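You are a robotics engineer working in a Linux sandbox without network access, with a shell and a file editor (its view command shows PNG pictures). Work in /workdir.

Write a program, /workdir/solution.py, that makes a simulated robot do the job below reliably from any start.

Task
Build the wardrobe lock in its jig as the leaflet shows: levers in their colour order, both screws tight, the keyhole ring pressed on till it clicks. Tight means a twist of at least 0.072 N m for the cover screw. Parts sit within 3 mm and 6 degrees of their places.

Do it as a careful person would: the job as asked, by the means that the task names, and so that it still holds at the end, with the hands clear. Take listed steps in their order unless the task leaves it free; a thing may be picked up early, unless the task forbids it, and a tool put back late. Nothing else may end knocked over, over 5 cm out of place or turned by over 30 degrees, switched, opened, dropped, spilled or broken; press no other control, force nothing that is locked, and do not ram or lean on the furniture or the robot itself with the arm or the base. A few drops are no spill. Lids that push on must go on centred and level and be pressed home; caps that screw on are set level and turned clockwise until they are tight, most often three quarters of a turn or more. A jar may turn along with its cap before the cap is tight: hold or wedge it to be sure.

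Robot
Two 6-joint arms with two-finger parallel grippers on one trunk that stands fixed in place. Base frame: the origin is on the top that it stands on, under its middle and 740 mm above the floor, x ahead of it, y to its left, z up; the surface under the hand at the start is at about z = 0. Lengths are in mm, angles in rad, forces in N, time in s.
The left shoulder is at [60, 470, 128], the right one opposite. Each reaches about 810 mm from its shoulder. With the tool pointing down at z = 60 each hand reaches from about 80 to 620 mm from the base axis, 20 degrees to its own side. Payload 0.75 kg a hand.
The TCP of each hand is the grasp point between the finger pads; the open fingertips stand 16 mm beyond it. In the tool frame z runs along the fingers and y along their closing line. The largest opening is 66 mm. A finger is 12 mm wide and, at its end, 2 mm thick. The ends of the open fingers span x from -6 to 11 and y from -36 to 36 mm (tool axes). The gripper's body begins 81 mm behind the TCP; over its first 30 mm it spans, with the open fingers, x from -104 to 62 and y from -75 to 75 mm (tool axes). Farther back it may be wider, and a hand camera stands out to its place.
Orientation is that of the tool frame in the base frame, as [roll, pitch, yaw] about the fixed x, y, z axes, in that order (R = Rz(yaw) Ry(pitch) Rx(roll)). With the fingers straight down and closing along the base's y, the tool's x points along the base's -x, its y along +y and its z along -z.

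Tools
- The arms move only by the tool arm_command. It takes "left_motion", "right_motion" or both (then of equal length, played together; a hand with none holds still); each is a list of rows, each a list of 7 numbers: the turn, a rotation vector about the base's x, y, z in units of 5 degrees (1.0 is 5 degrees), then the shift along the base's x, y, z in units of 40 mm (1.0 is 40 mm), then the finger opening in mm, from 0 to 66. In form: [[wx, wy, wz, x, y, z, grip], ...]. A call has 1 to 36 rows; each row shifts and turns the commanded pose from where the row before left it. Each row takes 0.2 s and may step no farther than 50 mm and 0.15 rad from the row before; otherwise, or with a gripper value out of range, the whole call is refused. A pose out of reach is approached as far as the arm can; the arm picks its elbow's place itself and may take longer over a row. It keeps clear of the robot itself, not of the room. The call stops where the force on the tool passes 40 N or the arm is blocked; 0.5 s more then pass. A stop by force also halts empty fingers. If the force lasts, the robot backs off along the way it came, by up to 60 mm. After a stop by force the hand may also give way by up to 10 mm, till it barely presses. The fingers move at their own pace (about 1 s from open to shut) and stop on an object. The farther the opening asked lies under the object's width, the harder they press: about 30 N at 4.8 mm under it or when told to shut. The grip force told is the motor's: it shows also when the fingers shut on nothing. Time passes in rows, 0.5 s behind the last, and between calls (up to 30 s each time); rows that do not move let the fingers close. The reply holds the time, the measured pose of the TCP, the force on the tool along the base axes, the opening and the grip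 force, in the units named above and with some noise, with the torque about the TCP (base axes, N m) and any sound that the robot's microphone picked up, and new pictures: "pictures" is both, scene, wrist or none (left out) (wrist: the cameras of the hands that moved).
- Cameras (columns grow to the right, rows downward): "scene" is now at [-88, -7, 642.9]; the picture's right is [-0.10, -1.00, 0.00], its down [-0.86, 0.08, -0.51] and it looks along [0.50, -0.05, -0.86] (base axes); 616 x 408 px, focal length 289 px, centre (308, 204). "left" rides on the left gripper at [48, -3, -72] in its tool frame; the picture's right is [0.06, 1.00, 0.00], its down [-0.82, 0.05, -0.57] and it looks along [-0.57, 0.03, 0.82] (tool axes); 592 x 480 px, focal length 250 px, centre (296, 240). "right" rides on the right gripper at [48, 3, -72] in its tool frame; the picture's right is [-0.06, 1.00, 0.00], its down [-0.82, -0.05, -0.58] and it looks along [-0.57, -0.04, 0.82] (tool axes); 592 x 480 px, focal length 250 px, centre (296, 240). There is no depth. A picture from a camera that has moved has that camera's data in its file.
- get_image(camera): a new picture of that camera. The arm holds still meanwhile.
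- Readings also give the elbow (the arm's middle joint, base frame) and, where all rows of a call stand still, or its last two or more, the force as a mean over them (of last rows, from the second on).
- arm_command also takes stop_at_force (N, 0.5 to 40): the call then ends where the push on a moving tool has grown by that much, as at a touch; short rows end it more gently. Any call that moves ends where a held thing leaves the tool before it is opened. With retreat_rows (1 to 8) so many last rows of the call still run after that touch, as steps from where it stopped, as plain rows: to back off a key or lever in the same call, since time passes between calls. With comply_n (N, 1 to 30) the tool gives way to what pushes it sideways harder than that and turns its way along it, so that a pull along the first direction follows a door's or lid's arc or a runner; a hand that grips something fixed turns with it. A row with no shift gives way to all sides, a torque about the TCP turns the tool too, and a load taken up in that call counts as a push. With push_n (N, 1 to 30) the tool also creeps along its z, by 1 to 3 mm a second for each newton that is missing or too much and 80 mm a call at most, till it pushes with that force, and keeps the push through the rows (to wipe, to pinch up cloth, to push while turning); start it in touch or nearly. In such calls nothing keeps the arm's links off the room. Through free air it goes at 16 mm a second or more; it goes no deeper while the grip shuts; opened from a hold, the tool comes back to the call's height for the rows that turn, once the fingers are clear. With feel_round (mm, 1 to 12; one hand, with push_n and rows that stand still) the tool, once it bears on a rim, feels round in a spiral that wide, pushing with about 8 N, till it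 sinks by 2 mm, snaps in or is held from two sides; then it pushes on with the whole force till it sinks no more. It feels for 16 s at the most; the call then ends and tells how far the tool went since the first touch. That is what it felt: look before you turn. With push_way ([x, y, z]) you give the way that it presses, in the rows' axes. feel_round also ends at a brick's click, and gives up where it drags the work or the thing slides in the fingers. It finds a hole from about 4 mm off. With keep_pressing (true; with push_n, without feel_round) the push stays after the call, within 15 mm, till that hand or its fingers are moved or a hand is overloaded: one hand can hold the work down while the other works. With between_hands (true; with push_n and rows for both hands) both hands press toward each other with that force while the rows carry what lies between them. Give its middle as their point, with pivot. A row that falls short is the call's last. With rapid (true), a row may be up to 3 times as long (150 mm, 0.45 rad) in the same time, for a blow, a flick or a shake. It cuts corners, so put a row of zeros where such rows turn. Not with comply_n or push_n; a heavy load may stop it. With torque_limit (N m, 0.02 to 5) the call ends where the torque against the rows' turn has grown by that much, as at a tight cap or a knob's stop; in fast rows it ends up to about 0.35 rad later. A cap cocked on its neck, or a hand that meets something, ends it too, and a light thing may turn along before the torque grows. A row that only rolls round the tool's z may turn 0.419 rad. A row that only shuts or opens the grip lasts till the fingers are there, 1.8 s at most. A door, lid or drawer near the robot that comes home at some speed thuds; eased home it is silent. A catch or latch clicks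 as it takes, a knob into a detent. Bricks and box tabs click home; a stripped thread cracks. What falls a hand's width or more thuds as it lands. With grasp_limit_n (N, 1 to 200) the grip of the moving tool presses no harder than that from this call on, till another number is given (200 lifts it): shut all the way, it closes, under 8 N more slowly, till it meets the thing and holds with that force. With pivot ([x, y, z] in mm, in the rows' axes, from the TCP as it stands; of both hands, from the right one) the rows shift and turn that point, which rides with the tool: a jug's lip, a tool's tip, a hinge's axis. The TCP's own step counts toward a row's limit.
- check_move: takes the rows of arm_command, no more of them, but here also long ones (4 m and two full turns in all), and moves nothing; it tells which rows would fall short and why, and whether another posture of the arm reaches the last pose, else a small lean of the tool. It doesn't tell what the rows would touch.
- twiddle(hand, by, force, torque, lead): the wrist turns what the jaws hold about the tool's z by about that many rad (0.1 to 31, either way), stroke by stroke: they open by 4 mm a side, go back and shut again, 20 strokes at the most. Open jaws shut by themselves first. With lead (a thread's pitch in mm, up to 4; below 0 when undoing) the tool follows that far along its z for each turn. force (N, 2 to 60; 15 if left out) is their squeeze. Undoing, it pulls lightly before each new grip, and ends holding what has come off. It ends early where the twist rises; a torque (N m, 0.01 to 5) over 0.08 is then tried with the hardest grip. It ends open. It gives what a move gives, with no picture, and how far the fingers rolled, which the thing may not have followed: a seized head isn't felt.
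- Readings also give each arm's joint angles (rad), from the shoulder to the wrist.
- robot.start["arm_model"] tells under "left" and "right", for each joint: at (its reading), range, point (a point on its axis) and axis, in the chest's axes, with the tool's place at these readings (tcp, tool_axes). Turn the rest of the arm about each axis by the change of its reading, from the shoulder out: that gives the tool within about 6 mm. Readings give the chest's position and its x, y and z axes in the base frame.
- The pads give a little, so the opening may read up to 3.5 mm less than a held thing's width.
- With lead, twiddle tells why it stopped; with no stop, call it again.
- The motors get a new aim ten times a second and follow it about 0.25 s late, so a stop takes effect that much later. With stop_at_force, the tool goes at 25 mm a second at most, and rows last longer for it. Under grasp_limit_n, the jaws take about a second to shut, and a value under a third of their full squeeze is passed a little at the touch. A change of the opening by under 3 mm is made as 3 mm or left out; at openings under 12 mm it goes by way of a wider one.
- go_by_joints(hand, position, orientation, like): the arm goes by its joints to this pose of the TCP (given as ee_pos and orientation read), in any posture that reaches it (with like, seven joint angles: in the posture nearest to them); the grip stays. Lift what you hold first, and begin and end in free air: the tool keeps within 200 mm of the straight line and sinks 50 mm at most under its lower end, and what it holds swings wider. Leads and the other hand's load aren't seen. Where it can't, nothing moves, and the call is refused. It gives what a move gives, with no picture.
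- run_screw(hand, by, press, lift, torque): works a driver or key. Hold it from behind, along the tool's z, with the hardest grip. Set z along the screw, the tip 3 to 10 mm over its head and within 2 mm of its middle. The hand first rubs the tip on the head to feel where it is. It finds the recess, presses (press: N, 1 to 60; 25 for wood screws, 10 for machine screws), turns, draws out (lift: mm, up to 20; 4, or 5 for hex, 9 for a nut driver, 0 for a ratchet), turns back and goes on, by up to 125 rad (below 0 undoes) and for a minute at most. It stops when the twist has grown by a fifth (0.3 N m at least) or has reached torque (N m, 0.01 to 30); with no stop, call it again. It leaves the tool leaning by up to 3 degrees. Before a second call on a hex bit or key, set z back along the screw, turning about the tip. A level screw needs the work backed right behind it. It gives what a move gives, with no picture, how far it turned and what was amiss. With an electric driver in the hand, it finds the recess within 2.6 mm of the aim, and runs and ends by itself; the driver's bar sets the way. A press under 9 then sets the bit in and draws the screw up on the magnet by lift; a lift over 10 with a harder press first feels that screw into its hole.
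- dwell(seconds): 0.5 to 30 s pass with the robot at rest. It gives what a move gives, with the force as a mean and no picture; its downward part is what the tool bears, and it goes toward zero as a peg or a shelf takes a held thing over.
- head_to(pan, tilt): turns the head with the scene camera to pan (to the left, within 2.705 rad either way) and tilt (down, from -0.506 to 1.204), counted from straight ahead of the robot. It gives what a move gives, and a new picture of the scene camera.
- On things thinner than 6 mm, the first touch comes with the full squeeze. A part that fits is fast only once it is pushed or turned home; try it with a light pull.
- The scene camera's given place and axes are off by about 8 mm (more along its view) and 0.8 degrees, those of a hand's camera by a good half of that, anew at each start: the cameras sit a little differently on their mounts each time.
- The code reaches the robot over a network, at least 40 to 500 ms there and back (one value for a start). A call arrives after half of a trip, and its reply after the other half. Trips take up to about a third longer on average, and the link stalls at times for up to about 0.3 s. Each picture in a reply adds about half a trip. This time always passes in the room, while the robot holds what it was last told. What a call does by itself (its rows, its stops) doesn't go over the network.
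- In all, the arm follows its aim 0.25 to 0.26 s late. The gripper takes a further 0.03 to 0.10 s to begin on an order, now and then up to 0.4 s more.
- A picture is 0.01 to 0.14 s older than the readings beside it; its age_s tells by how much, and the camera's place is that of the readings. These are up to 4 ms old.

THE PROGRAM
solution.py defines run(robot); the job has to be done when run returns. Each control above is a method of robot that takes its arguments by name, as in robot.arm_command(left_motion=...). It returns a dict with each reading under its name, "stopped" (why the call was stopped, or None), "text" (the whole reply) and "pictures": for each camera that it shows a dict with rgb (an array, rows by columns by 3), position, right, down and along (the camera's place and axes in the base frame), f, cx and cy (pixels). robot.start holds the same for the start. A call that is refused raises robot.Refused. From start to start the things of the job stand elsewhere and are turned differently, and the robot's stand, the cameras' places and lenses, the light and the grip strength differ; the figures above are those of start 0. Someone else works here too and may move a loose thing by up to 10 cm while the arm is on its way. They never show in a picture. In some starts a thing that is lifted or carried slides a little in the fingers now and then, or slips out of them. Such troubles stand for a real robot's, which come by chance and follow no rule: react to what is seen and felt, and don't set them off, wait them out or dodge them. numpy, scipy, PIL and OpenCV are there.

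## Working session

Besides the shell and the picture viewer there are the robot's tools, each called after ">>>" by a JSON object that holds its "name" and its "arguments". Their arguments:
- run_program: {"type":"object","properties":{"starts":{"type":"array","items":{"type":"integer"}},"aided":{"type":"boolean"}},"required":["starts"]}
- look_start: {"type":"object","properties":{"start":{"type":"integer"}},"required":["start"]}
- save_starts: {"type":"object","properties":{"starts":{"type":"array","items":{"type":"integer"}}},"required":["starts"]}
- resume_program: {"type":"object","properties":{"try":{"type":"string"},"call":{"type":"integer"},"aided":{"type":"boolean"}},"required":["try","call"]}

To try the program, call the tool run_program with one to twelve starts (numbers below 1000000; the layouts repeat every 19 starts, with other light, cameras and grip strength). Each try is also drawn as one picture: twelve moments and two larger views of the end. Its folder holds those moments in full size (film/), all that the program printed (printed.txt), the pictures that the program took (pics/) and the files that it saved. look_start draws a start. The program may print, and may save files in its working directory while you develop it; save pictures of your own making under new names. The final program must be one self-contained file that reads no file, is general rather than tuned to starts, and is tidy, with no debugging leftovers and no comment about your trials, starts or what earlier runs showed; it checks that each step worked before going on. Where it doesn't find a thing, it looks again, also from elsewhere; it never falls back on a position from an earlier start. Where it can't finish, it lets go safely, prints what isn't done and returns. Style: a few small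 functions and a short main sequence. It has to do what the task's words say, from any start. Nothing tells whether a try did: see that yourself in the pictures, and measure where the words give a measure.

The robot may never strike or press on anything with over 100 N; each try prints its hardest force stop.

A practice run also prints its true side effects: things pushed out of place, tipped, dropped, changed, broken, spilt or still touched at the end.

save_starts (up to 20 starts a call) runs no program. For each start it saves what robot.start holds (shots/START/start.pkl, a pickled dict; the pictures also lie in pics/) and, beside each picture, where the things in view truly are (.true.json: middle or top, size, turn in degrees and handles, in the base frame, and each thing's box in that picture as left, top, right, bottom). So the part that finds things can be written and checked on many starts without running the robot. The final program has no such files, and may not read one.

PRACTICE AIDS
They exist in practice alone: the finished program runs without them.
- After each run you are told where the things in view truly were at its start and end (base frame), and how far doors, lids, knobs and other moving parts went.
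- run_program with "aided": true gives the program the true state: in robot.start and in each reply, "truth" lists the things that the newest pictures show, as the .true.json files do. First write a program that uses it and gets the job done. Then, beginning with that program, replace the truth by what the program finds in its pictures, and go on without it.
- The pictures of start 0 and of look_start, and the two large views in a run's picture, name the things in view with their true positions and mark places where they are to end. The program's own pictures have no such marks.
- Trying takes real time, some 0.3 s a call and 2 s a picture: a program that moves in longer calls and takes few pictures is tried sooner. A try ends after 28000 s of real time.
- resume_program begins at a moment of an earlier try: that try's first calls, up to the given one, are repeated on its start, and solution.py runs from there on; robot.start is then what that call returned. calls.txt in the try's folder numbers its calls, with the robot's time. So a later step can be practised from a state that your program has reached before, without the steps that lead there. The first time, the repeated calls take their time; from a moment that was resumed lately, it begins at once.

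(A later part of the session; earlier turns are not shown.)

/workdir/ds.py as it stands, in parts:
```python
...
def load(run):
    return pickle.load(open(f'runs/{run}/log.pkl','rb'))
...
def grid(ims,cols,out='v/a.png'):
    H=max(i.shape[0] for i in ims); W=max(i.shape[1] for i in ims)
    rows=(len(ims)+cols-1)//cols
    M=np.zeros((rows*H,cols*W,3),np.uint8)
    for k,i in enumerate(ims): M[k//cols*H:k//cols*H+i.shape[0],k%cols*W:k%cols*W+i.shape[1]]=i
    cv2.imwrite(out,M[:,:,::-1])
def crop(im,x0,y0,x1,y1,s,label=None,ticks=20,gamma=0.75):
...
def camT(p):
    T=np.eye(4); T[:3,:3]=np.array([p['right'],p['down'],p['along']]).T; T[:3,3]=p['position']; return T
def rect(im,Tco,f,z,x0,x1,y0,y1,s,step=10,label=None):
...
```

View /workdir/v/a.png

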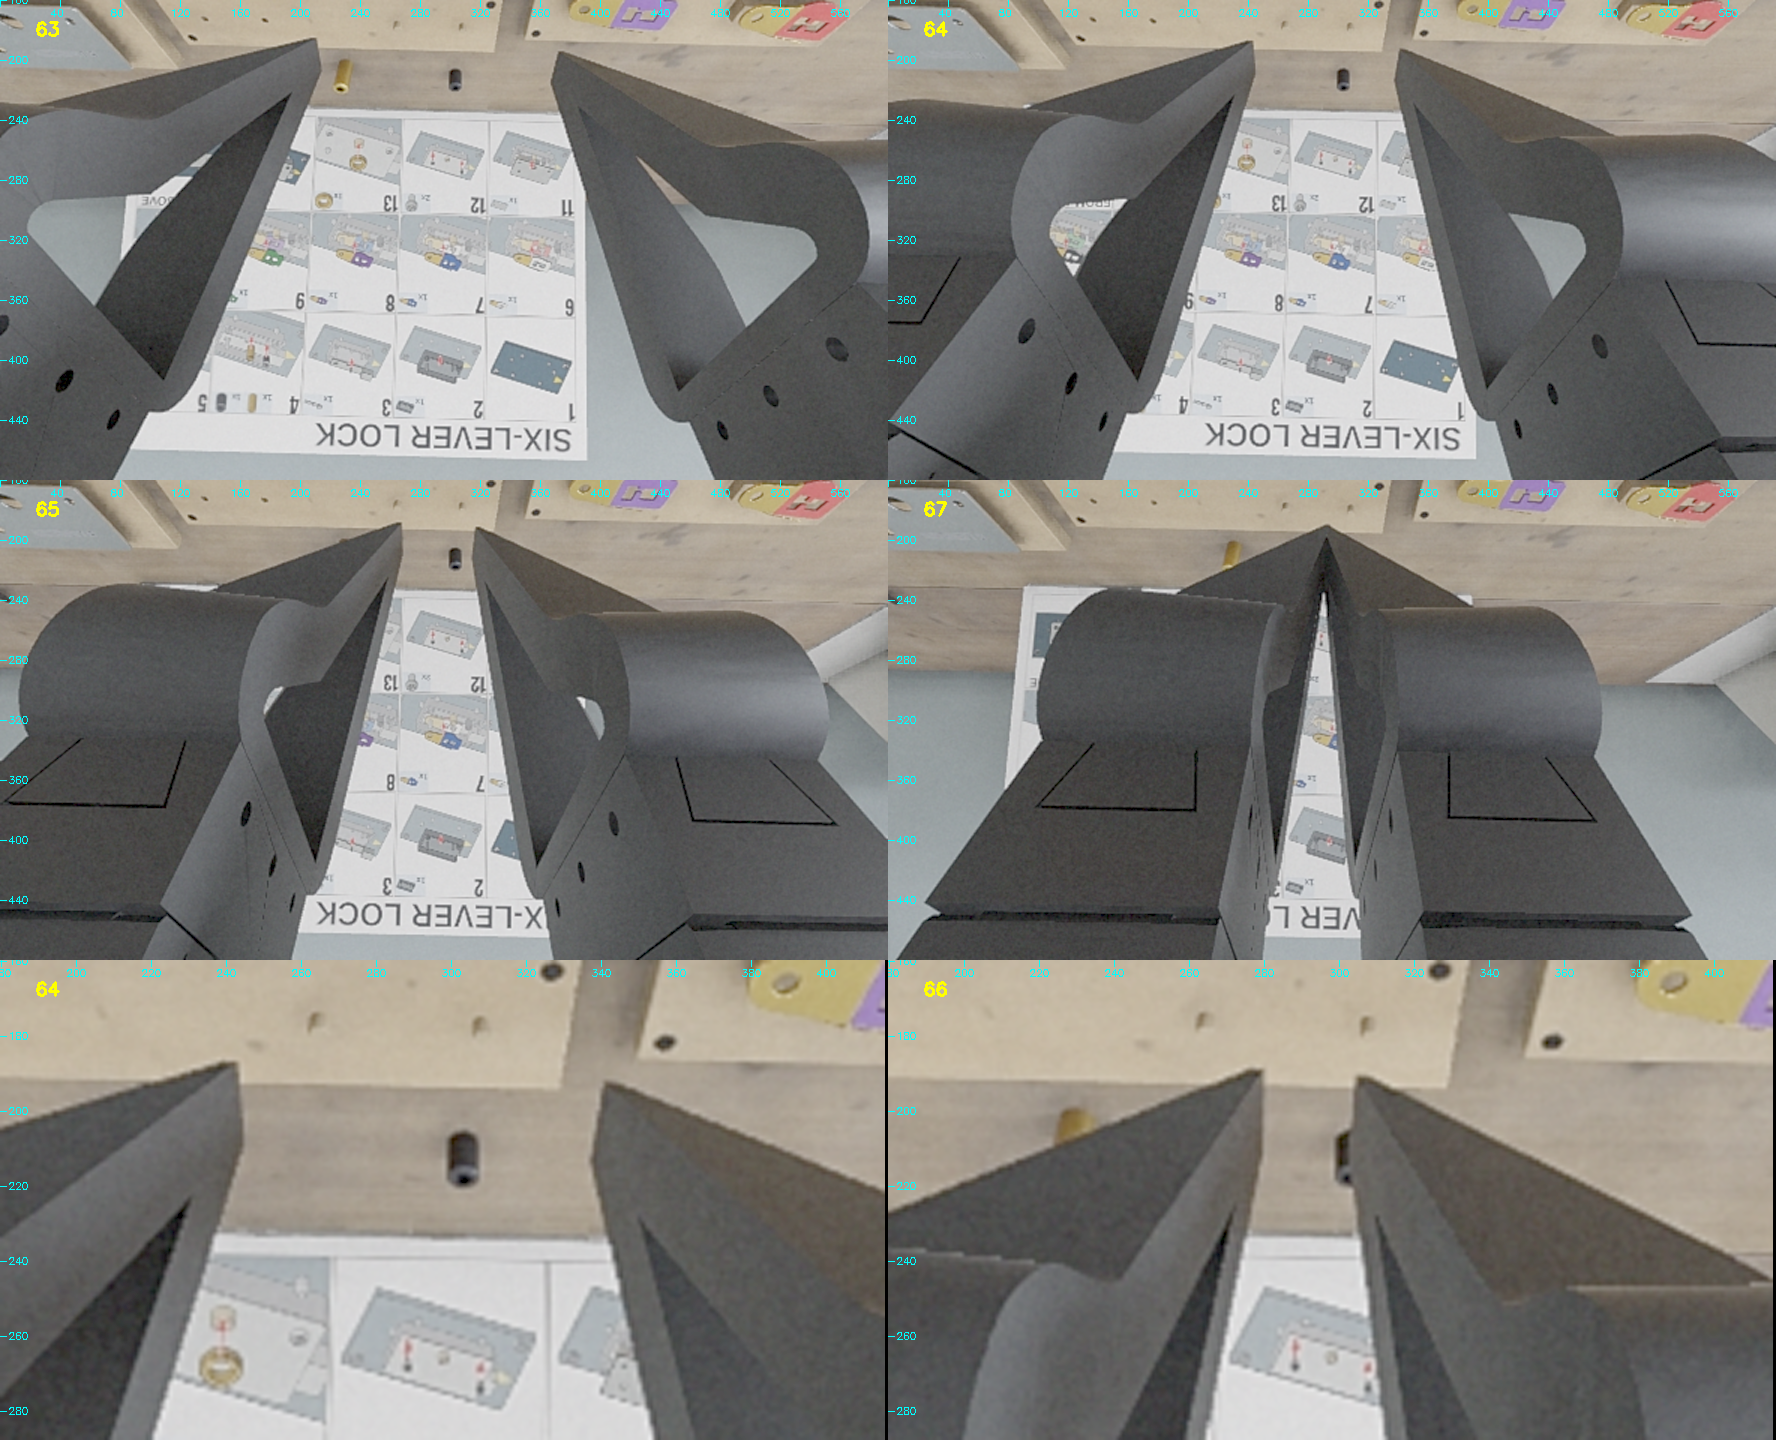

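```bash
mkdir -p /workdir/src; cd /workdir; cat > src/00_head.py <<'E'
"""Builds the six-lever wardrobe lock in its jig.

Every part is found by fitting its edges to the hand cameras' pictures. The jig is the
world's reference: seeing it calibrates each arm, and every part is steered onto its
seat by measuring the held part and the jig in the same picture.
Lengths are in mm. Poses are 4x4 matrices.
"""
from functools import cached_property

import cv2
import numpy as np
from scipy.spatial.transform import Rotation

inv = np.linalg.inv
norm = np.linalg.norm
rad = np.radians
E
cat > src/10_geometry.py <<'E'


# ---------------------------------------------------------------- poses

def pose(p=(0, 0, 0), R=np.eye(3)):
    T = np.eye(4)
    T[:3, :3], T[:3, 3] = R, p
    return T


def shift(x=0.0, y=0.0, z=0.0):
    return pose((x, y, z))


def turn(axis, degrees):
    """Turn about 'x', 'y', 'z' or a unit vector."""
    axis = np.eye(3)["xyz".index(axis)] if isinstance(axis, str) else np.asarray(axis)
    return pose(R=cv2.Rodrigues(axis * rad(degrees))[0])


def from_twist(x):
    return pose(x[:3], cv2.Rodrigues(np.array(x[3:], float))[0])


def to_twist(T):
    return np.r_[T[:3, 3], Rotation.from_matrix(T[:3, :3]).as_rotvec()]


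def apply(T, points):
    return np.asarray(points, float) @ T[:3, :3].T + T[:3, 3]


def unit(v):
    return v / np.maximum(norm(v, axis=-1, keepdims=True), 1e-9)


def yaw_of(T):
    return np.degrees(np.arctan2(T[1, 0], T[0, 0]))


def tilt_of(T):
    return np.degrees(np.arccos(np.clip(T[2, 2], -1, 1)))


def spread(xy, z, tilt, yaw):
    """Standard deviations of a pose, from mm and degrees."""
    return np.array([xy, xy, z, rad(tilt), rad(tilt), rad(yaw)])
E
cat > src/20_shape.py <<'E'


# ---------------------------------------------------------------- shapes

def arc(x, y, r, a0=0, a1=360):
    a = rad(np.linspace(a0, a1, int(abs(a1 - a0) / 22.5) + 1))
    return [(x + r * c, y + r * s) for c, s in zip(np.cos(a), np.sin(a))]


def box(x0, x1, y0, y1, r=0):
    if not r:
        return [(x0, y0), (x1, y0), (x1, y1), (x0, y1)]
    return (arc(x1 - r, y0 + r, r, -90, 0) + arc(x1 - r, y1 - r, r, 0, 90)
            + arc(x0 + r, y1 - r, r, 90, 180) + arc(x0 + r, y0 + r, r, 180, 270))


def loop(outline, z):
    return [(x, y, z) for x, y in list(outline) + [outline[0]]]


def sample_line(line, step):
    """Points along a polyline, with their tangents."""
    line = np.array(line, float)
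    legs = np.diff(line, axis=0)
    ends = np.cumsum(norm(legs, axis=1))
    count = max(1, int(ends[-1] / step + 0.37))
    at = (np.arange(count) + 0.47) * ends[-1] / count
    leg = np.searchsorted(ends, at)
    along = unit(legs)[leg]
    return line[leg + 1] - along * (ends[leg] - at)[:, None], along


class Shape:
    """A rigid thing's edges, and its solid as a height field to tell what it hides.

    slabs: (z0, z1, outline, *holes). lathes: (x, y, bore, [(radius, z), ...]) from the foot
    up. lines: further edges as polylines. Foot edges are left out unless feet is set.
    """
    CELL = 0.25

    def __init__(self, slabs=(), lathes=(), lines=(), step=1.5, feet=True):
        self.slabs, self.lathes, self.step = slabs, lathes, step
        lines = list(lines)
        for z0, z1, *outlines in slabs:
            lines += [loop(o, z) for o in outlines for z in ((z0, z1) if feet else (z1,))]
        samples = [sample_line(line, step) for line in lines]
        for x, y, bore, profile in lathes:
            for r, z in [profile[0], profile[-1]] + [(bore, profile[-1][1])] * bool(bore):
                a = np.linspace(0, 2 * np.pi, int(r * 3.1) + 6, endpoint=False)
                c, s, o = np.cos(a), np.sin(a), np.zeros_like(a)
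                samples.append((np.c_[x + r * c, y + r * s, z + o], np.c_[-s, c, o]))
        self.points, self.tangents = (np.vstack(part) for part in zip(*samples))

    def edges(self, eye):
        """Edge points and tangents seen from eye, with the outlines of the round parts."""
        samples = [(self.points, self.tangents)]
        for x, y, _, profile in self.lathes:
            to_eye = eye[:2] - (x, y)
            for (r0, z0), (r1, z1) in zip(profile, profile[1:]):
                if z1 - z0 < 1.4:
                    continue
                cosine = (r0 + (r1 - r0) * (eye[2] - z0) / (z1 - z0)) / max(norm(to_eye), 1e-6)
                for side in (-1, 1) if abs(cosine) < 0.9 else ():
                    a = np.arctan2(to_eye[1], to_eye[0]) + side * np.arccos(cosine)
                    ends = [(x + r * np.cos(a), y + r * np.sin(a), z) for r, z in ((r0, z0), (r1, z1))]
                    samples.append(sample_line(ends, min(self.step, 1.5)))
        return (np.vstack(part) for part in zip(*samples))

    @cached_property
    def solid(self):
        corners = [self.points] + [[(x + k * r, y + k * r, z) for r, z in profile for k in (-1, 1)]
                                   for x, y, _, profile in self.lathes]
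        low, high = np.vstack(corners).min(0) - 1, np.vstack(corners).max(0) + 1
        size = ((high - low)[1::-1] / self.CELL).astype(int) + 2
        top, bottom = np.full(size, -1e3, "f4"), np.full(size, 1e3, "f4")
        slabs = list(self.slabs)
        for x, y, bore, profile in self.lathes:
            for (r0, z0), (r1, z1) in zip(profile, profile[1:]):
                slabs.append((z0, z1, arc(x, y, min(r0, r1)), *[arc(x, y, bore)] * bool(bore)))
        for z0, z1, *outlines in slabs:
            mask = np.zeros(size, "u1")
            cv2.fillPoly(mask, [np.int32(np.round((np.array(o) - low[:2]) / self.CELL)) for o in outlines], 1)
            mask = (cv2.erode(mask, np.ones((3, 3))) > 0) & (z1 > z0)
            top[mask], bottom[mask] = np.maximum(top[mask], z1), np.minimum(bottom[mask], z0)
        return low, high, top, bottom

    def hides(self, points, eye):
        """Which of the points (in this shape's frame) the solid hides from eye."""
        low, high, top, bottom = self.solid
        ray = eye - points
        ray[np.abs(ray) < 1e-9] = 1e-9
        a, b = (low - points) / ray, (high - points) / ray
        near = np.minimum(a, b).max(1).clip(0, 1)
        far = np.maximum(a, b).min(1).clip(0, 1)
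        hidden = np.zeros(len(points), bool)
        crossing = far > near
        t = near[crossing, None] + (far - near)[crossing, None] * np.linspace(0.02, 1, 40) ** 1.5
        p = points[crossing, None] + ray[crossing, None] * t[..., None]
        cell = ((p[..., :2] - low[:2]) / self.CELL + 0.5).astype(int)
        i, j = cell[..., 1], cell[..., 0]
        hidden[crossing] = ((p[..., 2] < top[i, j] - 0.1) & (p[..., 2] > bottom[i, j] + 0.1)).any(1)
        return hidden
E
cat > src/30_view.py <<'E'


# ---------------------------------------------------------------- pictures and edge fits

class View:
    """A picture with the pose of its camera and a mask of the pixels that the fingers leave free."""

    def __init__(self, picture, camera=None):
        self.rgb, self.f = picture["rgb"], picture["f"]
        self.centre = np.array([picture["cx"], picture["cy"]]) - 0.5
        axes = np.array([picture["right"], picture["down"], picture["along"]]).T
        self.camera = pose(picture["position"], axes) if camera is None else camera
        self.free = np.ones(self.rgb.shape[:2], "u1")
        image = cv2.GaussianBlur(self.rgb.astype("f4"), (0, 0), 0.7)
        self.level = np.median(image[:200:3, ::3])
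        self.log = np.log(image + 0.5 * self.level + 2)
        grain = norm(np.diff(self.log[:200:2], axis=1), axis=2)
        self.faint = max(0.03, 3.5 * np.median(grain))

    @property
    def eye(self):
        return self.camera[:3, 3]

    def project(self, points):
        p = apply(inv(self.camera), points)
        return self.f * p[..., :2] / np.maximum(p[..., 2:], 1) + self.centre

    def on_plane(self, pixel, z):
        ray = self.camera[:3, :3] @ np.r_[(pixel - self.centre) / self.f, 1]
        return self.eye + ray * (z - self.eye[2]) / min(ray[2], -0.05)

    def sample(self, image, pixels, how=cv2.INTER_LINEAR):
        return cv2.remap(image, pixels.astype("f4"), None, how)

    def sees(self, points):
        pixels = self.project(points).reshape(1, -1, 2)
        inside = ((pixels > 3) & (pixels < np.array(self.free.shape[::-1]) - 4)).all(2)
        return (inside & (self.sample(self.free, pixels, cv2.INTER_NEAREST) > 0))[0]

    def find_edges(self, pixels, normals, reach):
        """Offset of the likeliest edge along each normal, and its strength from 0 to 1."""
        s = np.arange(-np.ceil(2 * reach) - 1, np.ceil(2 * reach) + 1.1, 0.5)
        line = pixels[:, None] + normals[:, None] * s[:, None]
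        across = normals[:, None, ::-1] * (1, -1)
        profile = sum(self.sample(self.log, line + k * across) for k in (-1, 0, 1)) / 3
        slope = norm(profile[:, 2:] - profile[:, :-2], axis=2)
        before, here, after = slope[:, :-2], slope[:, 1:-1], slope[:, 2:]
        strength = (here >= before) * (here > after) * here ** 2 / (here ** 2 + self.faint ** 2)
        liking = strength * here ** 0.3 * np.exp(-0.5 * (s[2:-2] / reach) ** 2)
        best = np.arange(len(pixels)), liking.argmax(1)
        bend = np.minimum(before[best] + after[best] - 2 * here[best], -1e-6)
        offset = s[2:-2][best[1]] + np.clip(0.25 * (before[best] - after[best]) / bend, -0.3, 0.3)
        return offset, strength[best]


def visible_edges(view, shape, T, others=()):
    """The shape's edge points and tangents that the view shows, in the shape's frame."""
    eye = apply(inv(T), view.eye)
    points, tangents = shape.edges(eye)
    keep = view.sees(apply(T, points)) & (norm(np.cross(tangents, unit(points - eye)), axis=1) > 0.25)
    for other, place in [(shape, T), *others]:
        if keep.any():
            keep[keep] = ~other.hides(apply(inv(place) @ T, points[keep]), apply(inv(place), view.eye))
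    return points[keep], tangents[keep]


def edge_terms(view, points, tangents, T, reach):
    """Pixel offsets to the edges found, their strengths, and their slopes to a twist of T."""
    seen = inv(view.camera) @ T
    p = apply(seen, points)
    pixels = view.f * p[:, :2] / p[:, 2:] + view.centre
    t = tangents @ seen[:3, :3].T
    normals = unit(t[:, :2] - p[:, :2] / p[:, 2:] * t[:, 2:])[:, ::-1] * (1, -1)
    offset, strength = view.find_edges(pixels, normals, reach)
    slope = np.c_[normals, -(normals * p[:, :2]).sum(1) / p[:, 2]] * view.f / p[:, 2:] @ seen[:3, :3]
    return offset, strength, np.c_[slope, np.cross(points, slope)]


class Fit:
    """A fitted pose T, with the share of its edges that were found (score), their number and
    the information matrix about a twist of T."""

    def __init__(self, T, score=0.0, count=0, information=np.zeros((6, 6))):
        self.T, self.score, self.count, self.information = T, score, count, information


def fit_edges(views, shape, T, sigma, others=(), reaches=(4, 3, 2, 1.5, 1, 1, 0.7, 0.7), about=None):
    """Fit the shape's pose from the guess T, which is good to sigma in the frame about."""
    frame = np.eye(4) if about is None else inv(T) @ about
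    R, lever = frame[:3, :3], np.cross(np.eye(3), frame[:3, 3])
    to_frame = np.block([[R.T, -R.T @ lever], [np.zeros((3, 3)), R.T]]) / np.array(sigma)[:, None]
    prior, guess = to_frame.T @ to_frame, T
    for i, reach in enumerate(reaches):
        if i % 3 == 0:
            shown = [(view, *visible_edges(view, shape, T, others)) for view in views]
        terms = [edge_terms(*seen, T, reach) for seen in shown if len(seen[1])]
        if not terms:
            return Fit(guess)
        offset, strength, slope = (np.concatenate(part) for part in zip(*terms))
        step, away = np.zeros(6), to_twist(inv(guess) @ T)
        for _ in range(3):
            weight = strength / (1 + ((offset - slope @ step) / (0.6 * reach)) ** 2) ** 2 / max(1, reach) ** 2
            information = slope.T * weight @ slope
            step = np.linalg.solve(information + prior, slope.T @ (weight * offset) - prior @ away)
        T = T @ from_twist(step)
    score = np.mean(strength * np.exp(-0.5 * ((offset - slope @ step) / 0.7) ** 2))
    return Fit(T, score, len(offset), information)
E
cat > dev.py <<'E'
import glob,pickle,sys,json,time
for _f in sorted(glob.glob('/workdir/src/*.py')):
    exec(compile(open(_f).read(),_f,'exec'))
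from ds import *
np.set_printoptions(precision=2,suppress=True,linewidth=160)
def overlay(view,items,s=3,box=None,others=(),label=None,margin=15):
    im=view.rgb; allp=[]
    for shape,T in items:
        P,t=visible_edges(view,shape,T,others)
        if len(P): allp.append(view.project(apply(T,P)))
    allp=np.vstack(allp) if allp else np.array([[0,0],[591,479.]])
    if box is None:
        x0,y0=np.maximum(allp.min(0)-margin,0).astype(int); x1,y1=np.minimum(allp.max(0)+margin,im.shape[1::-1]).astype(int)
    else: x0,y0,x1,y1=box
    if s>20: s=s/max(x1-x0,y1-y0)
    c=crop(im,x0,y0,x1,y1,s,label,0,0.7)
    for u,v in allp:
        cv2.circle(c,(int((u-x0+.5)*s*16-8),int((v-y0+.5)*s*16-8)),12,(255,0,0),-1,cv2.LINE_AA,4)
    return c
def bundle(make,params,free,obs,iters=8,reaches=(3,2,1.5,1,1,.8,.7,.7),psig=1.0):
    """obs: list of [view,T]; refines params and poses"""
    p0=dict(params)
    for it in range(iters):
        reach=reaches[min(it,len(reaches)-1)]
        sh=make(params); eps=1e-4
        shs=[make({**params,k:params[k]+eps}) for k in free]
        n=len(free); H=np.eye(n)/psig**2; g=np.array([p0[k]-params[k] for k in free])/psig**2
        back=[];sc=[]
        for o in obs:
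            view,T=o[:2]
            f=fit_edges([view],sh,T,spread(10,10,5,5),reaches=(reach,reach)); T=o[1]=f.T; sc.append(f.score)
            eye=apply(inv(T),view.eye); P,t=sh.edges(eye)
            keep=view.sees(apply(T,P))&(norm(np.cross(t,unit(P-eye)),axis=1)>.25)&~sh.hides(P,eye)
            off,st,J=edge_terms(view,P[keep],t[keep],T,reach)
            K=[]
            for s2 in shs:
                P2,_=s2.edges(eye)
                K.append(((P2-P)[keep]/eps*J[:,:3]).sum(1) if len(P2)==len(P) else np.zeros(keep.sum()))
            K=np.array(K).T; w=st/(1+(off/(.6*reach))**2)**2
            A=J.T*w@J+np.diag(1/spread(10,10,5,5)**2); B=J.T*w@K
            H+=K.T*w@K-B.T@np.linalg.solve(A,B); g+=K.T@(w*off)-B.T@np.linalg.solve(A,J.T@(w*off))
            back.append((A,B,J.T@(w*off)))
        d=np.linalg.solve(H,g)
        for k,x in zip(free,d): params[k]+=x
        for o,(A,B,b) in zip(obs,back): o[1]=o[1]@from_twist(np.linalg.solve(A,b-B@d))
    print('scores',np.array(sc)); sd=np.sqrt(np.diag(inv(H)))
    print(', '.join(f'{k}={params[k]:.2f}({s:.2f})' for k,s in zip(free,sd)))
    return params
def rough_mask(view):
    g=cv2.GaussianBlur(view.rgb.astype('f4').max(2),(0,0),1)
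    m=np.zeros(g.shape,'u1')
    cv2.fillPoly(m,[np.array([[0,215],[215,175],[222,215],[140,480],[0,480]]),np.array([[592,225],[365,180],[358,220],[440,480],[592,480]])],1)
    view.free=1-m
    return view
E
cat > t.py <<'E'
exec(open('dev.py').read())
L=load('006_start10')
def mk(p):
    prof=[(p['r'],0),(p['r'],p['h1']),(p['r2'],p['h2'])]
    pins=[(-p['px'],p['py']),(p['px2'],p['py']),(-p['px3'],-p['py']),(p['px4'],-p['py']),(-55.8,p['ya']),(p['xb'],p['yb'])]
    la=[(x,y,0,prof) for x,y in pins]
    wash=[(p['wx0'],p['wy0']),(p['wx1'],p['wy1'])]
    return Shape([(-p['t'],0,box(p['x0'],p['x1'],p['y0'],p['y1']))],la,
        [loop([(p['tx0'],p['ty']),(p['tx1'],p['ty']-p['tw']),(p['tx1'],p['ty']+p['tw'])],0)]+[loop(arc(x,y,p['wr']),p['wz']) for x,y in wash],step=2.5)
P=dict(r=4,h1=6,r2=2.3,h2=12,px=35,px2=35,px3=35,px4=35,py=33.5,ya=-14,xb=55.8,yb=-11,wx0=-77,wy0=-40,wx1=73,wy1=39,wr=7.5,wz=1,t=12,x0=-88,x1=86,y0=-49,y1=49,tx0=-85,tx1=-65,ty=10,tw=9)
sh=mk(P); obs=[]
for i in [1,2,3,4,5,6,7,8,31,32,33,34,35,36,37,38,39]:
    v=rough_mask(View(L[i]['pictures'][L[i]['h']]))
    best=None
    for dx in (-8,0,8):
      for dy in (-8,0,8):
        f=fit_edges([v],sh,shift(303+dx,30+dy,12)@turn('z',-89),spread(10,10,4,4),reaches=(12,9,7,5,4,3,2,1.5,1.5))
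        if best is None or f.score>best.score: best=f
    obs.append([v,best.T,i]); print(i,best.score,best.T[:3,3],yaw_of(best.T),tilt_of(best.T))
P=bundle(mk,P,list(P),obs,iters=14,reaches=(5,4,3,3,2,2,1.5,1.5,1,1,1,.8),psig=2)
pickle.dump((P,[o[1:] for o in obs]),open('v/jig.pkl','wb'))
sh=mk(P)
grid([overlay(obs[k][0],[(sh,obs[k][1])],800,label=obs[k][2]) for k in (1,10,12,14)],2)
E
time python3 t.py
```

```text
1 0.5007173158323326 [300.81  27.12  15.89] -86.94018315501994 1.669888743095187
2 0.4924090551822601 [303.43  28.15  10.01] -86.34993846613347 2.8759347305434244
3 0.5193943174452155 [298.83  29.19  17.75] -87.0044968558058 1.604163470801305
4 0.47333305139178933 [296.42  26.66  17.96] -86.91948818519235 0.6095394736456423
5 0.4460001406596666 [298.18  24.99  19.28] -87.40334178691432 1.547102850413207
6 0.49550265676848043 [295.32  23.99  14.84] -86.55438526030242 1.6591045486956586
7 0.5284027765798054 [298.28  23.74  15.77] -86.50509471261383 2.0241750347010465
8 0.47310525268508147 [294.45  21.78  13.01] -86.90496240369292 3.1013953502249807
31 0.5859619610229813 [306.24  23.68   7.95] -87.90565350206481 1.75791210261922
32 0.5361486928447875 [304.48  23.4    8.59] -88.01807973866805 3.0973382330198356
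33 0.5749540175021702 [311.29  24.24   6.54] -87.76825872253325 2.3688504765894964
34 0.5190650983280499 [304.74  23.1    6.32] -87.9688303025442 3.2399602637737153
35 0.4784394536290787 [304.48  23.44   7.54] -87.64669270828703 1.9802823514204348
36 0.5239198455073961 [305.45  24.66   7.57] -87.49199210282401 1.4514551277290348
37 0.40185868417430953 [302.72  21.31   6.28] -88.43540645342543 1.1693405547318823
38 0.5965090011517528 [304.93  25.2    7.35] -87.79026222691199 2.0616482326775563
39 0.6323294592941404 [305.58  25.67   8.31] -87.8215851395076 2.3162450629569493
scores [0.74 0.62 0.66 0.72 0.63 0.68 0.71 0.75 0.8  0.8  0.8  0.78 0.69 0.78 0.65 0.77 0.8 ]
r=3.55(0.04), h1=3.31(0.54), r2=2.09(0.03), h2=10.07(0.11), px=36.00(0.16), px2=34.08(0.57), px3=35.84(0.16), px4=34.08(0.58), py=32.50(0.21), ya=-13.67(0.12), xb=54.05(0.70), yb=-11.78(0.12), wx0=-76.75(0.20), wy0=-40.43(0.28), wx1=74.14(0.83), wy1=39.99(0.29), wr=6.39(0.07), wz=2.39(0.15), t=10.48(0.12), x0=-88.62(0.23), x1=86.35(0.90), y0=-50.13(0.32), y1=50.01(0.32), tx0=-87.35(0.39), tx1=-67.01(0.15), ty=9.70(0.11), tw=9.19(0.17)
real	0m10.110s
user	0m9.937s
sys	0m0.284s
```

View /workdir/v/a.png

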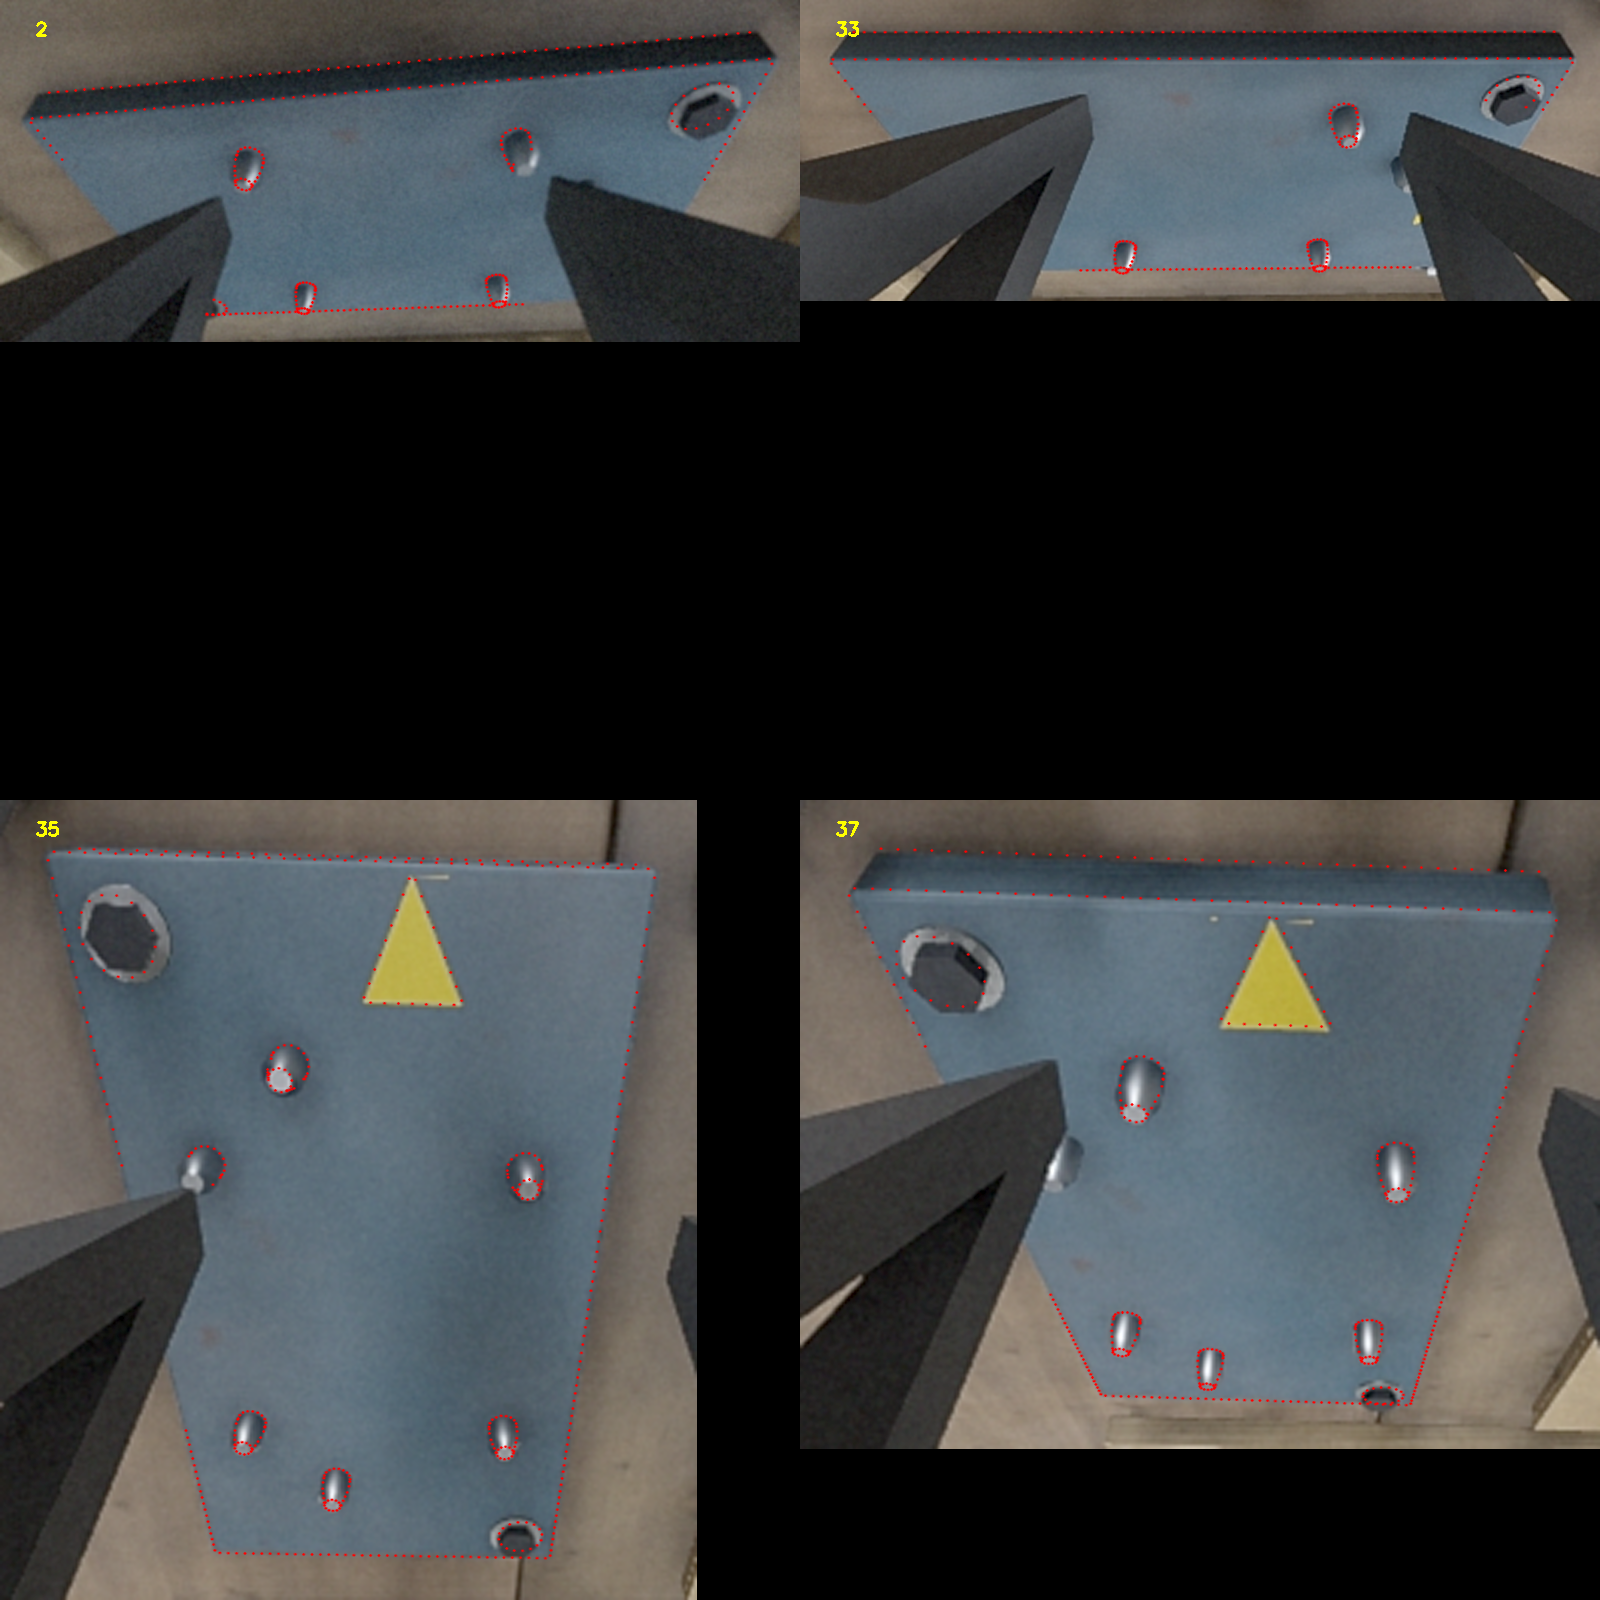

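```bash
cd /workdir; cat >> dev.py <<'E'
def multi(v,sh,T,r=8,n=1,sig=spread(8,6,3,4),reaches=(10,7,5,4,3,2,1.5,1.5),yaws=(0,)):
    best=None
    for dx in np.linspace(-r,r,2*n+1):
      for dy in np.linspace(-r,r,2*n+1):
       for a in yaws:
        f=fit_edges([v],sh,shift(dx,dy,0)@T@turn('z',a),sig,reaches=reaches)
        if best is None or f.score>best.score: best=f
    return best
def V(r): return rough_mask(View(r['pictures'][r['h']]))
E
cat > t.py <<'E'
exec(open('dev.py').read())
L=load('006_start10')
def mk(p):
    X,Y,w=52,p['Y'],p['w']; r=p['r']
    wall=[(-X,p['s0'])]+arc(-X+r,-Y+r,r,180,270)+arc(X-r,-Y+r,r,-90,0)+arc(X-r,Y-r,r,0,90)+arc(-X+r,Y-r,r,90,180)+[(-X,p['s1']),(-X+w,p['s1']),(-X+w,Y-w),(X-w,Y-w),(X-w,-Y+w),(-X+w,-Y+w),(-X+w,p['s0'])]
    f=p['f'];H=p['H']
    pin=lambda k:(p[k+'x'],p[k+'y'],0,[(p[k+'r'],f),(p[k+'r'],p[k+'h']-p['c']),(p[k+'t'],p[k+'h'])])
    boss=[(p['b0'],p['by'],p['bb'],[(p['br'],f),(p['br'],p['bh'])]),(p['b1'],p['by'],p['bb'],[(p['br'],f),(p['br'],p['bh'])])]
    inner=[(-X+w,Y-w),(X-w,Y-w),(X-w,-Y+w),(-X+w,-Y+w),(-X+w,p['s0'])]
    return Shape([(0,H,wall)],[pin('p'),pin('k'),pin('g')]+boss,[loop(box(-X,X,-Y,Y,r),0),[(x,y,f) for x,y in inner],[(-X,p['s0'],f),(-X,p['s1'],f)]],feet=False)
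P=dict(Y=29,w=3,r=2.5,s0=-2,s1=21,f=2.5,H=22,px=31,py=10,pr=2.8,ph=29,pt=1.9,c=3,kx=0,ky=-17,kr=2.6,kh=16,kt=2,gx=-34,gy=-8,gr=2.3,gh=14,gt=1.5,b0=-41,b1=41,by=-18.5,bb=2,br=5,bh=22)
sh=mk(P); obs=[]
for i in range(40,47):
    v=V(L[i]); b=multi(v,sh,shift(198,102,-4)@turn('z',50),yaws=(0,180))
    obs.append([v,b.T,i]); print(i,b.score,b.T[:3,3],yaw_of(b.T),tilt_of(b.T))
L0=load('004_start0'); 
for i,r in enumerate(L0):
    if 'taken' in r and i in (22,24,26,40):
        r['h']='right'; v=V(r); b=multi(v,sh,shift(212,-105,7)@turn('z',3)@turn('y',-8),r=12,n=2)
        print(i,b.score,b.T[:3,3],yaw_of(b.T),tilt_of(b.T))
        if b.score>.35: obs.append([v,b.T,i])
P=bundle(mk,P,list(P),obs,iters=16,reaches=(5,4,3,3,2,2,2,1.5,1.5,1,1,1,.8),psig=2)
pickle.dump((P,[o[1:] for o in obs]),open('v/case.pkl','wb'))
sh=mk(P)
grid([overlay(obs[k][0],[(sh,obs[k][1])],600,label=obs[k][2]) for k in (0,1,2,3,4,6)],3)
E
time python3 t.py
```

```text
40 0.6817354431688535 [203.02 110.01 -11.28] 50.4237615353716 1.0354675598456822
41 0.8052195309257274 [199.   113.29  -8.37] 50.04265969911477 2.1790872489215833
42 0.6951326874668109 [199.41 112.26  -9.75] 50.49510070969751 1.6483407490747735
43 0.4909452038216362 [198.87 110.64 -10.82] -129.44189931769242 1.0441772597629762
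44 0.5872967764106816 [200.11 112.9   -7.98] -129.32235128814762 1.1760041554393705
45 0.5070246112852705 [196.28 112.64 -10.4 ] -129.53660620082852 1.9125774858396054
46 0.5947012009484206 [200.39 110.57  -2.35] 50.51225533657178 4.084945854275729
22 0.7465872273217162 [ 215.76 -109.49    5.22] 4.895587546943811 9.479173616251456
24 0.7508462991111786 [ 215.8  -109.12    5.19] 4.959096470725694 9.700731658357558
26 0.9568166938654906 [ 199.05 -106.34   10.05] 4.306251917392787 9.23080940236123
40 0.0 [ 200. -117.    7.] 3.0000000000000004 7.999999999999981
scores [0.78 0.91 0.8  0.52 0.62 0.58 0.61 0.85 0.86 0.99]
Y=29.07(0.02), w=3.12(0.02), r=3.30(0.26), s0=-0.54(0.31), s1=20.68(0.24), f=2.61(0.26), H=20.27(0.26), px=31.95(0.10), py=9.98(0.09), pr=2.89(0.08), ph=28.40(0.45), pt=2.14(0.08), c=2.82(1.22), kx=0.06(0.11), ky=-16.51(0.15), kr=1.36(0.15), kh=16.33(0.51), kt=2.13(0.08), gx=-34.40(0.17), gy=-7.49(0.13), gr=1.48(0.11), gh=12.80(0.54), gt=0.88(0.15), b0=-41.11(0.08), b1=41.05(0.08), by=-18.05(0.06), bb=2.12(0.06), br=5.13(0.03), bh=20.22(0.29)
real	0m9.096s
user	0m9.101s
sys	0m0.187s
```

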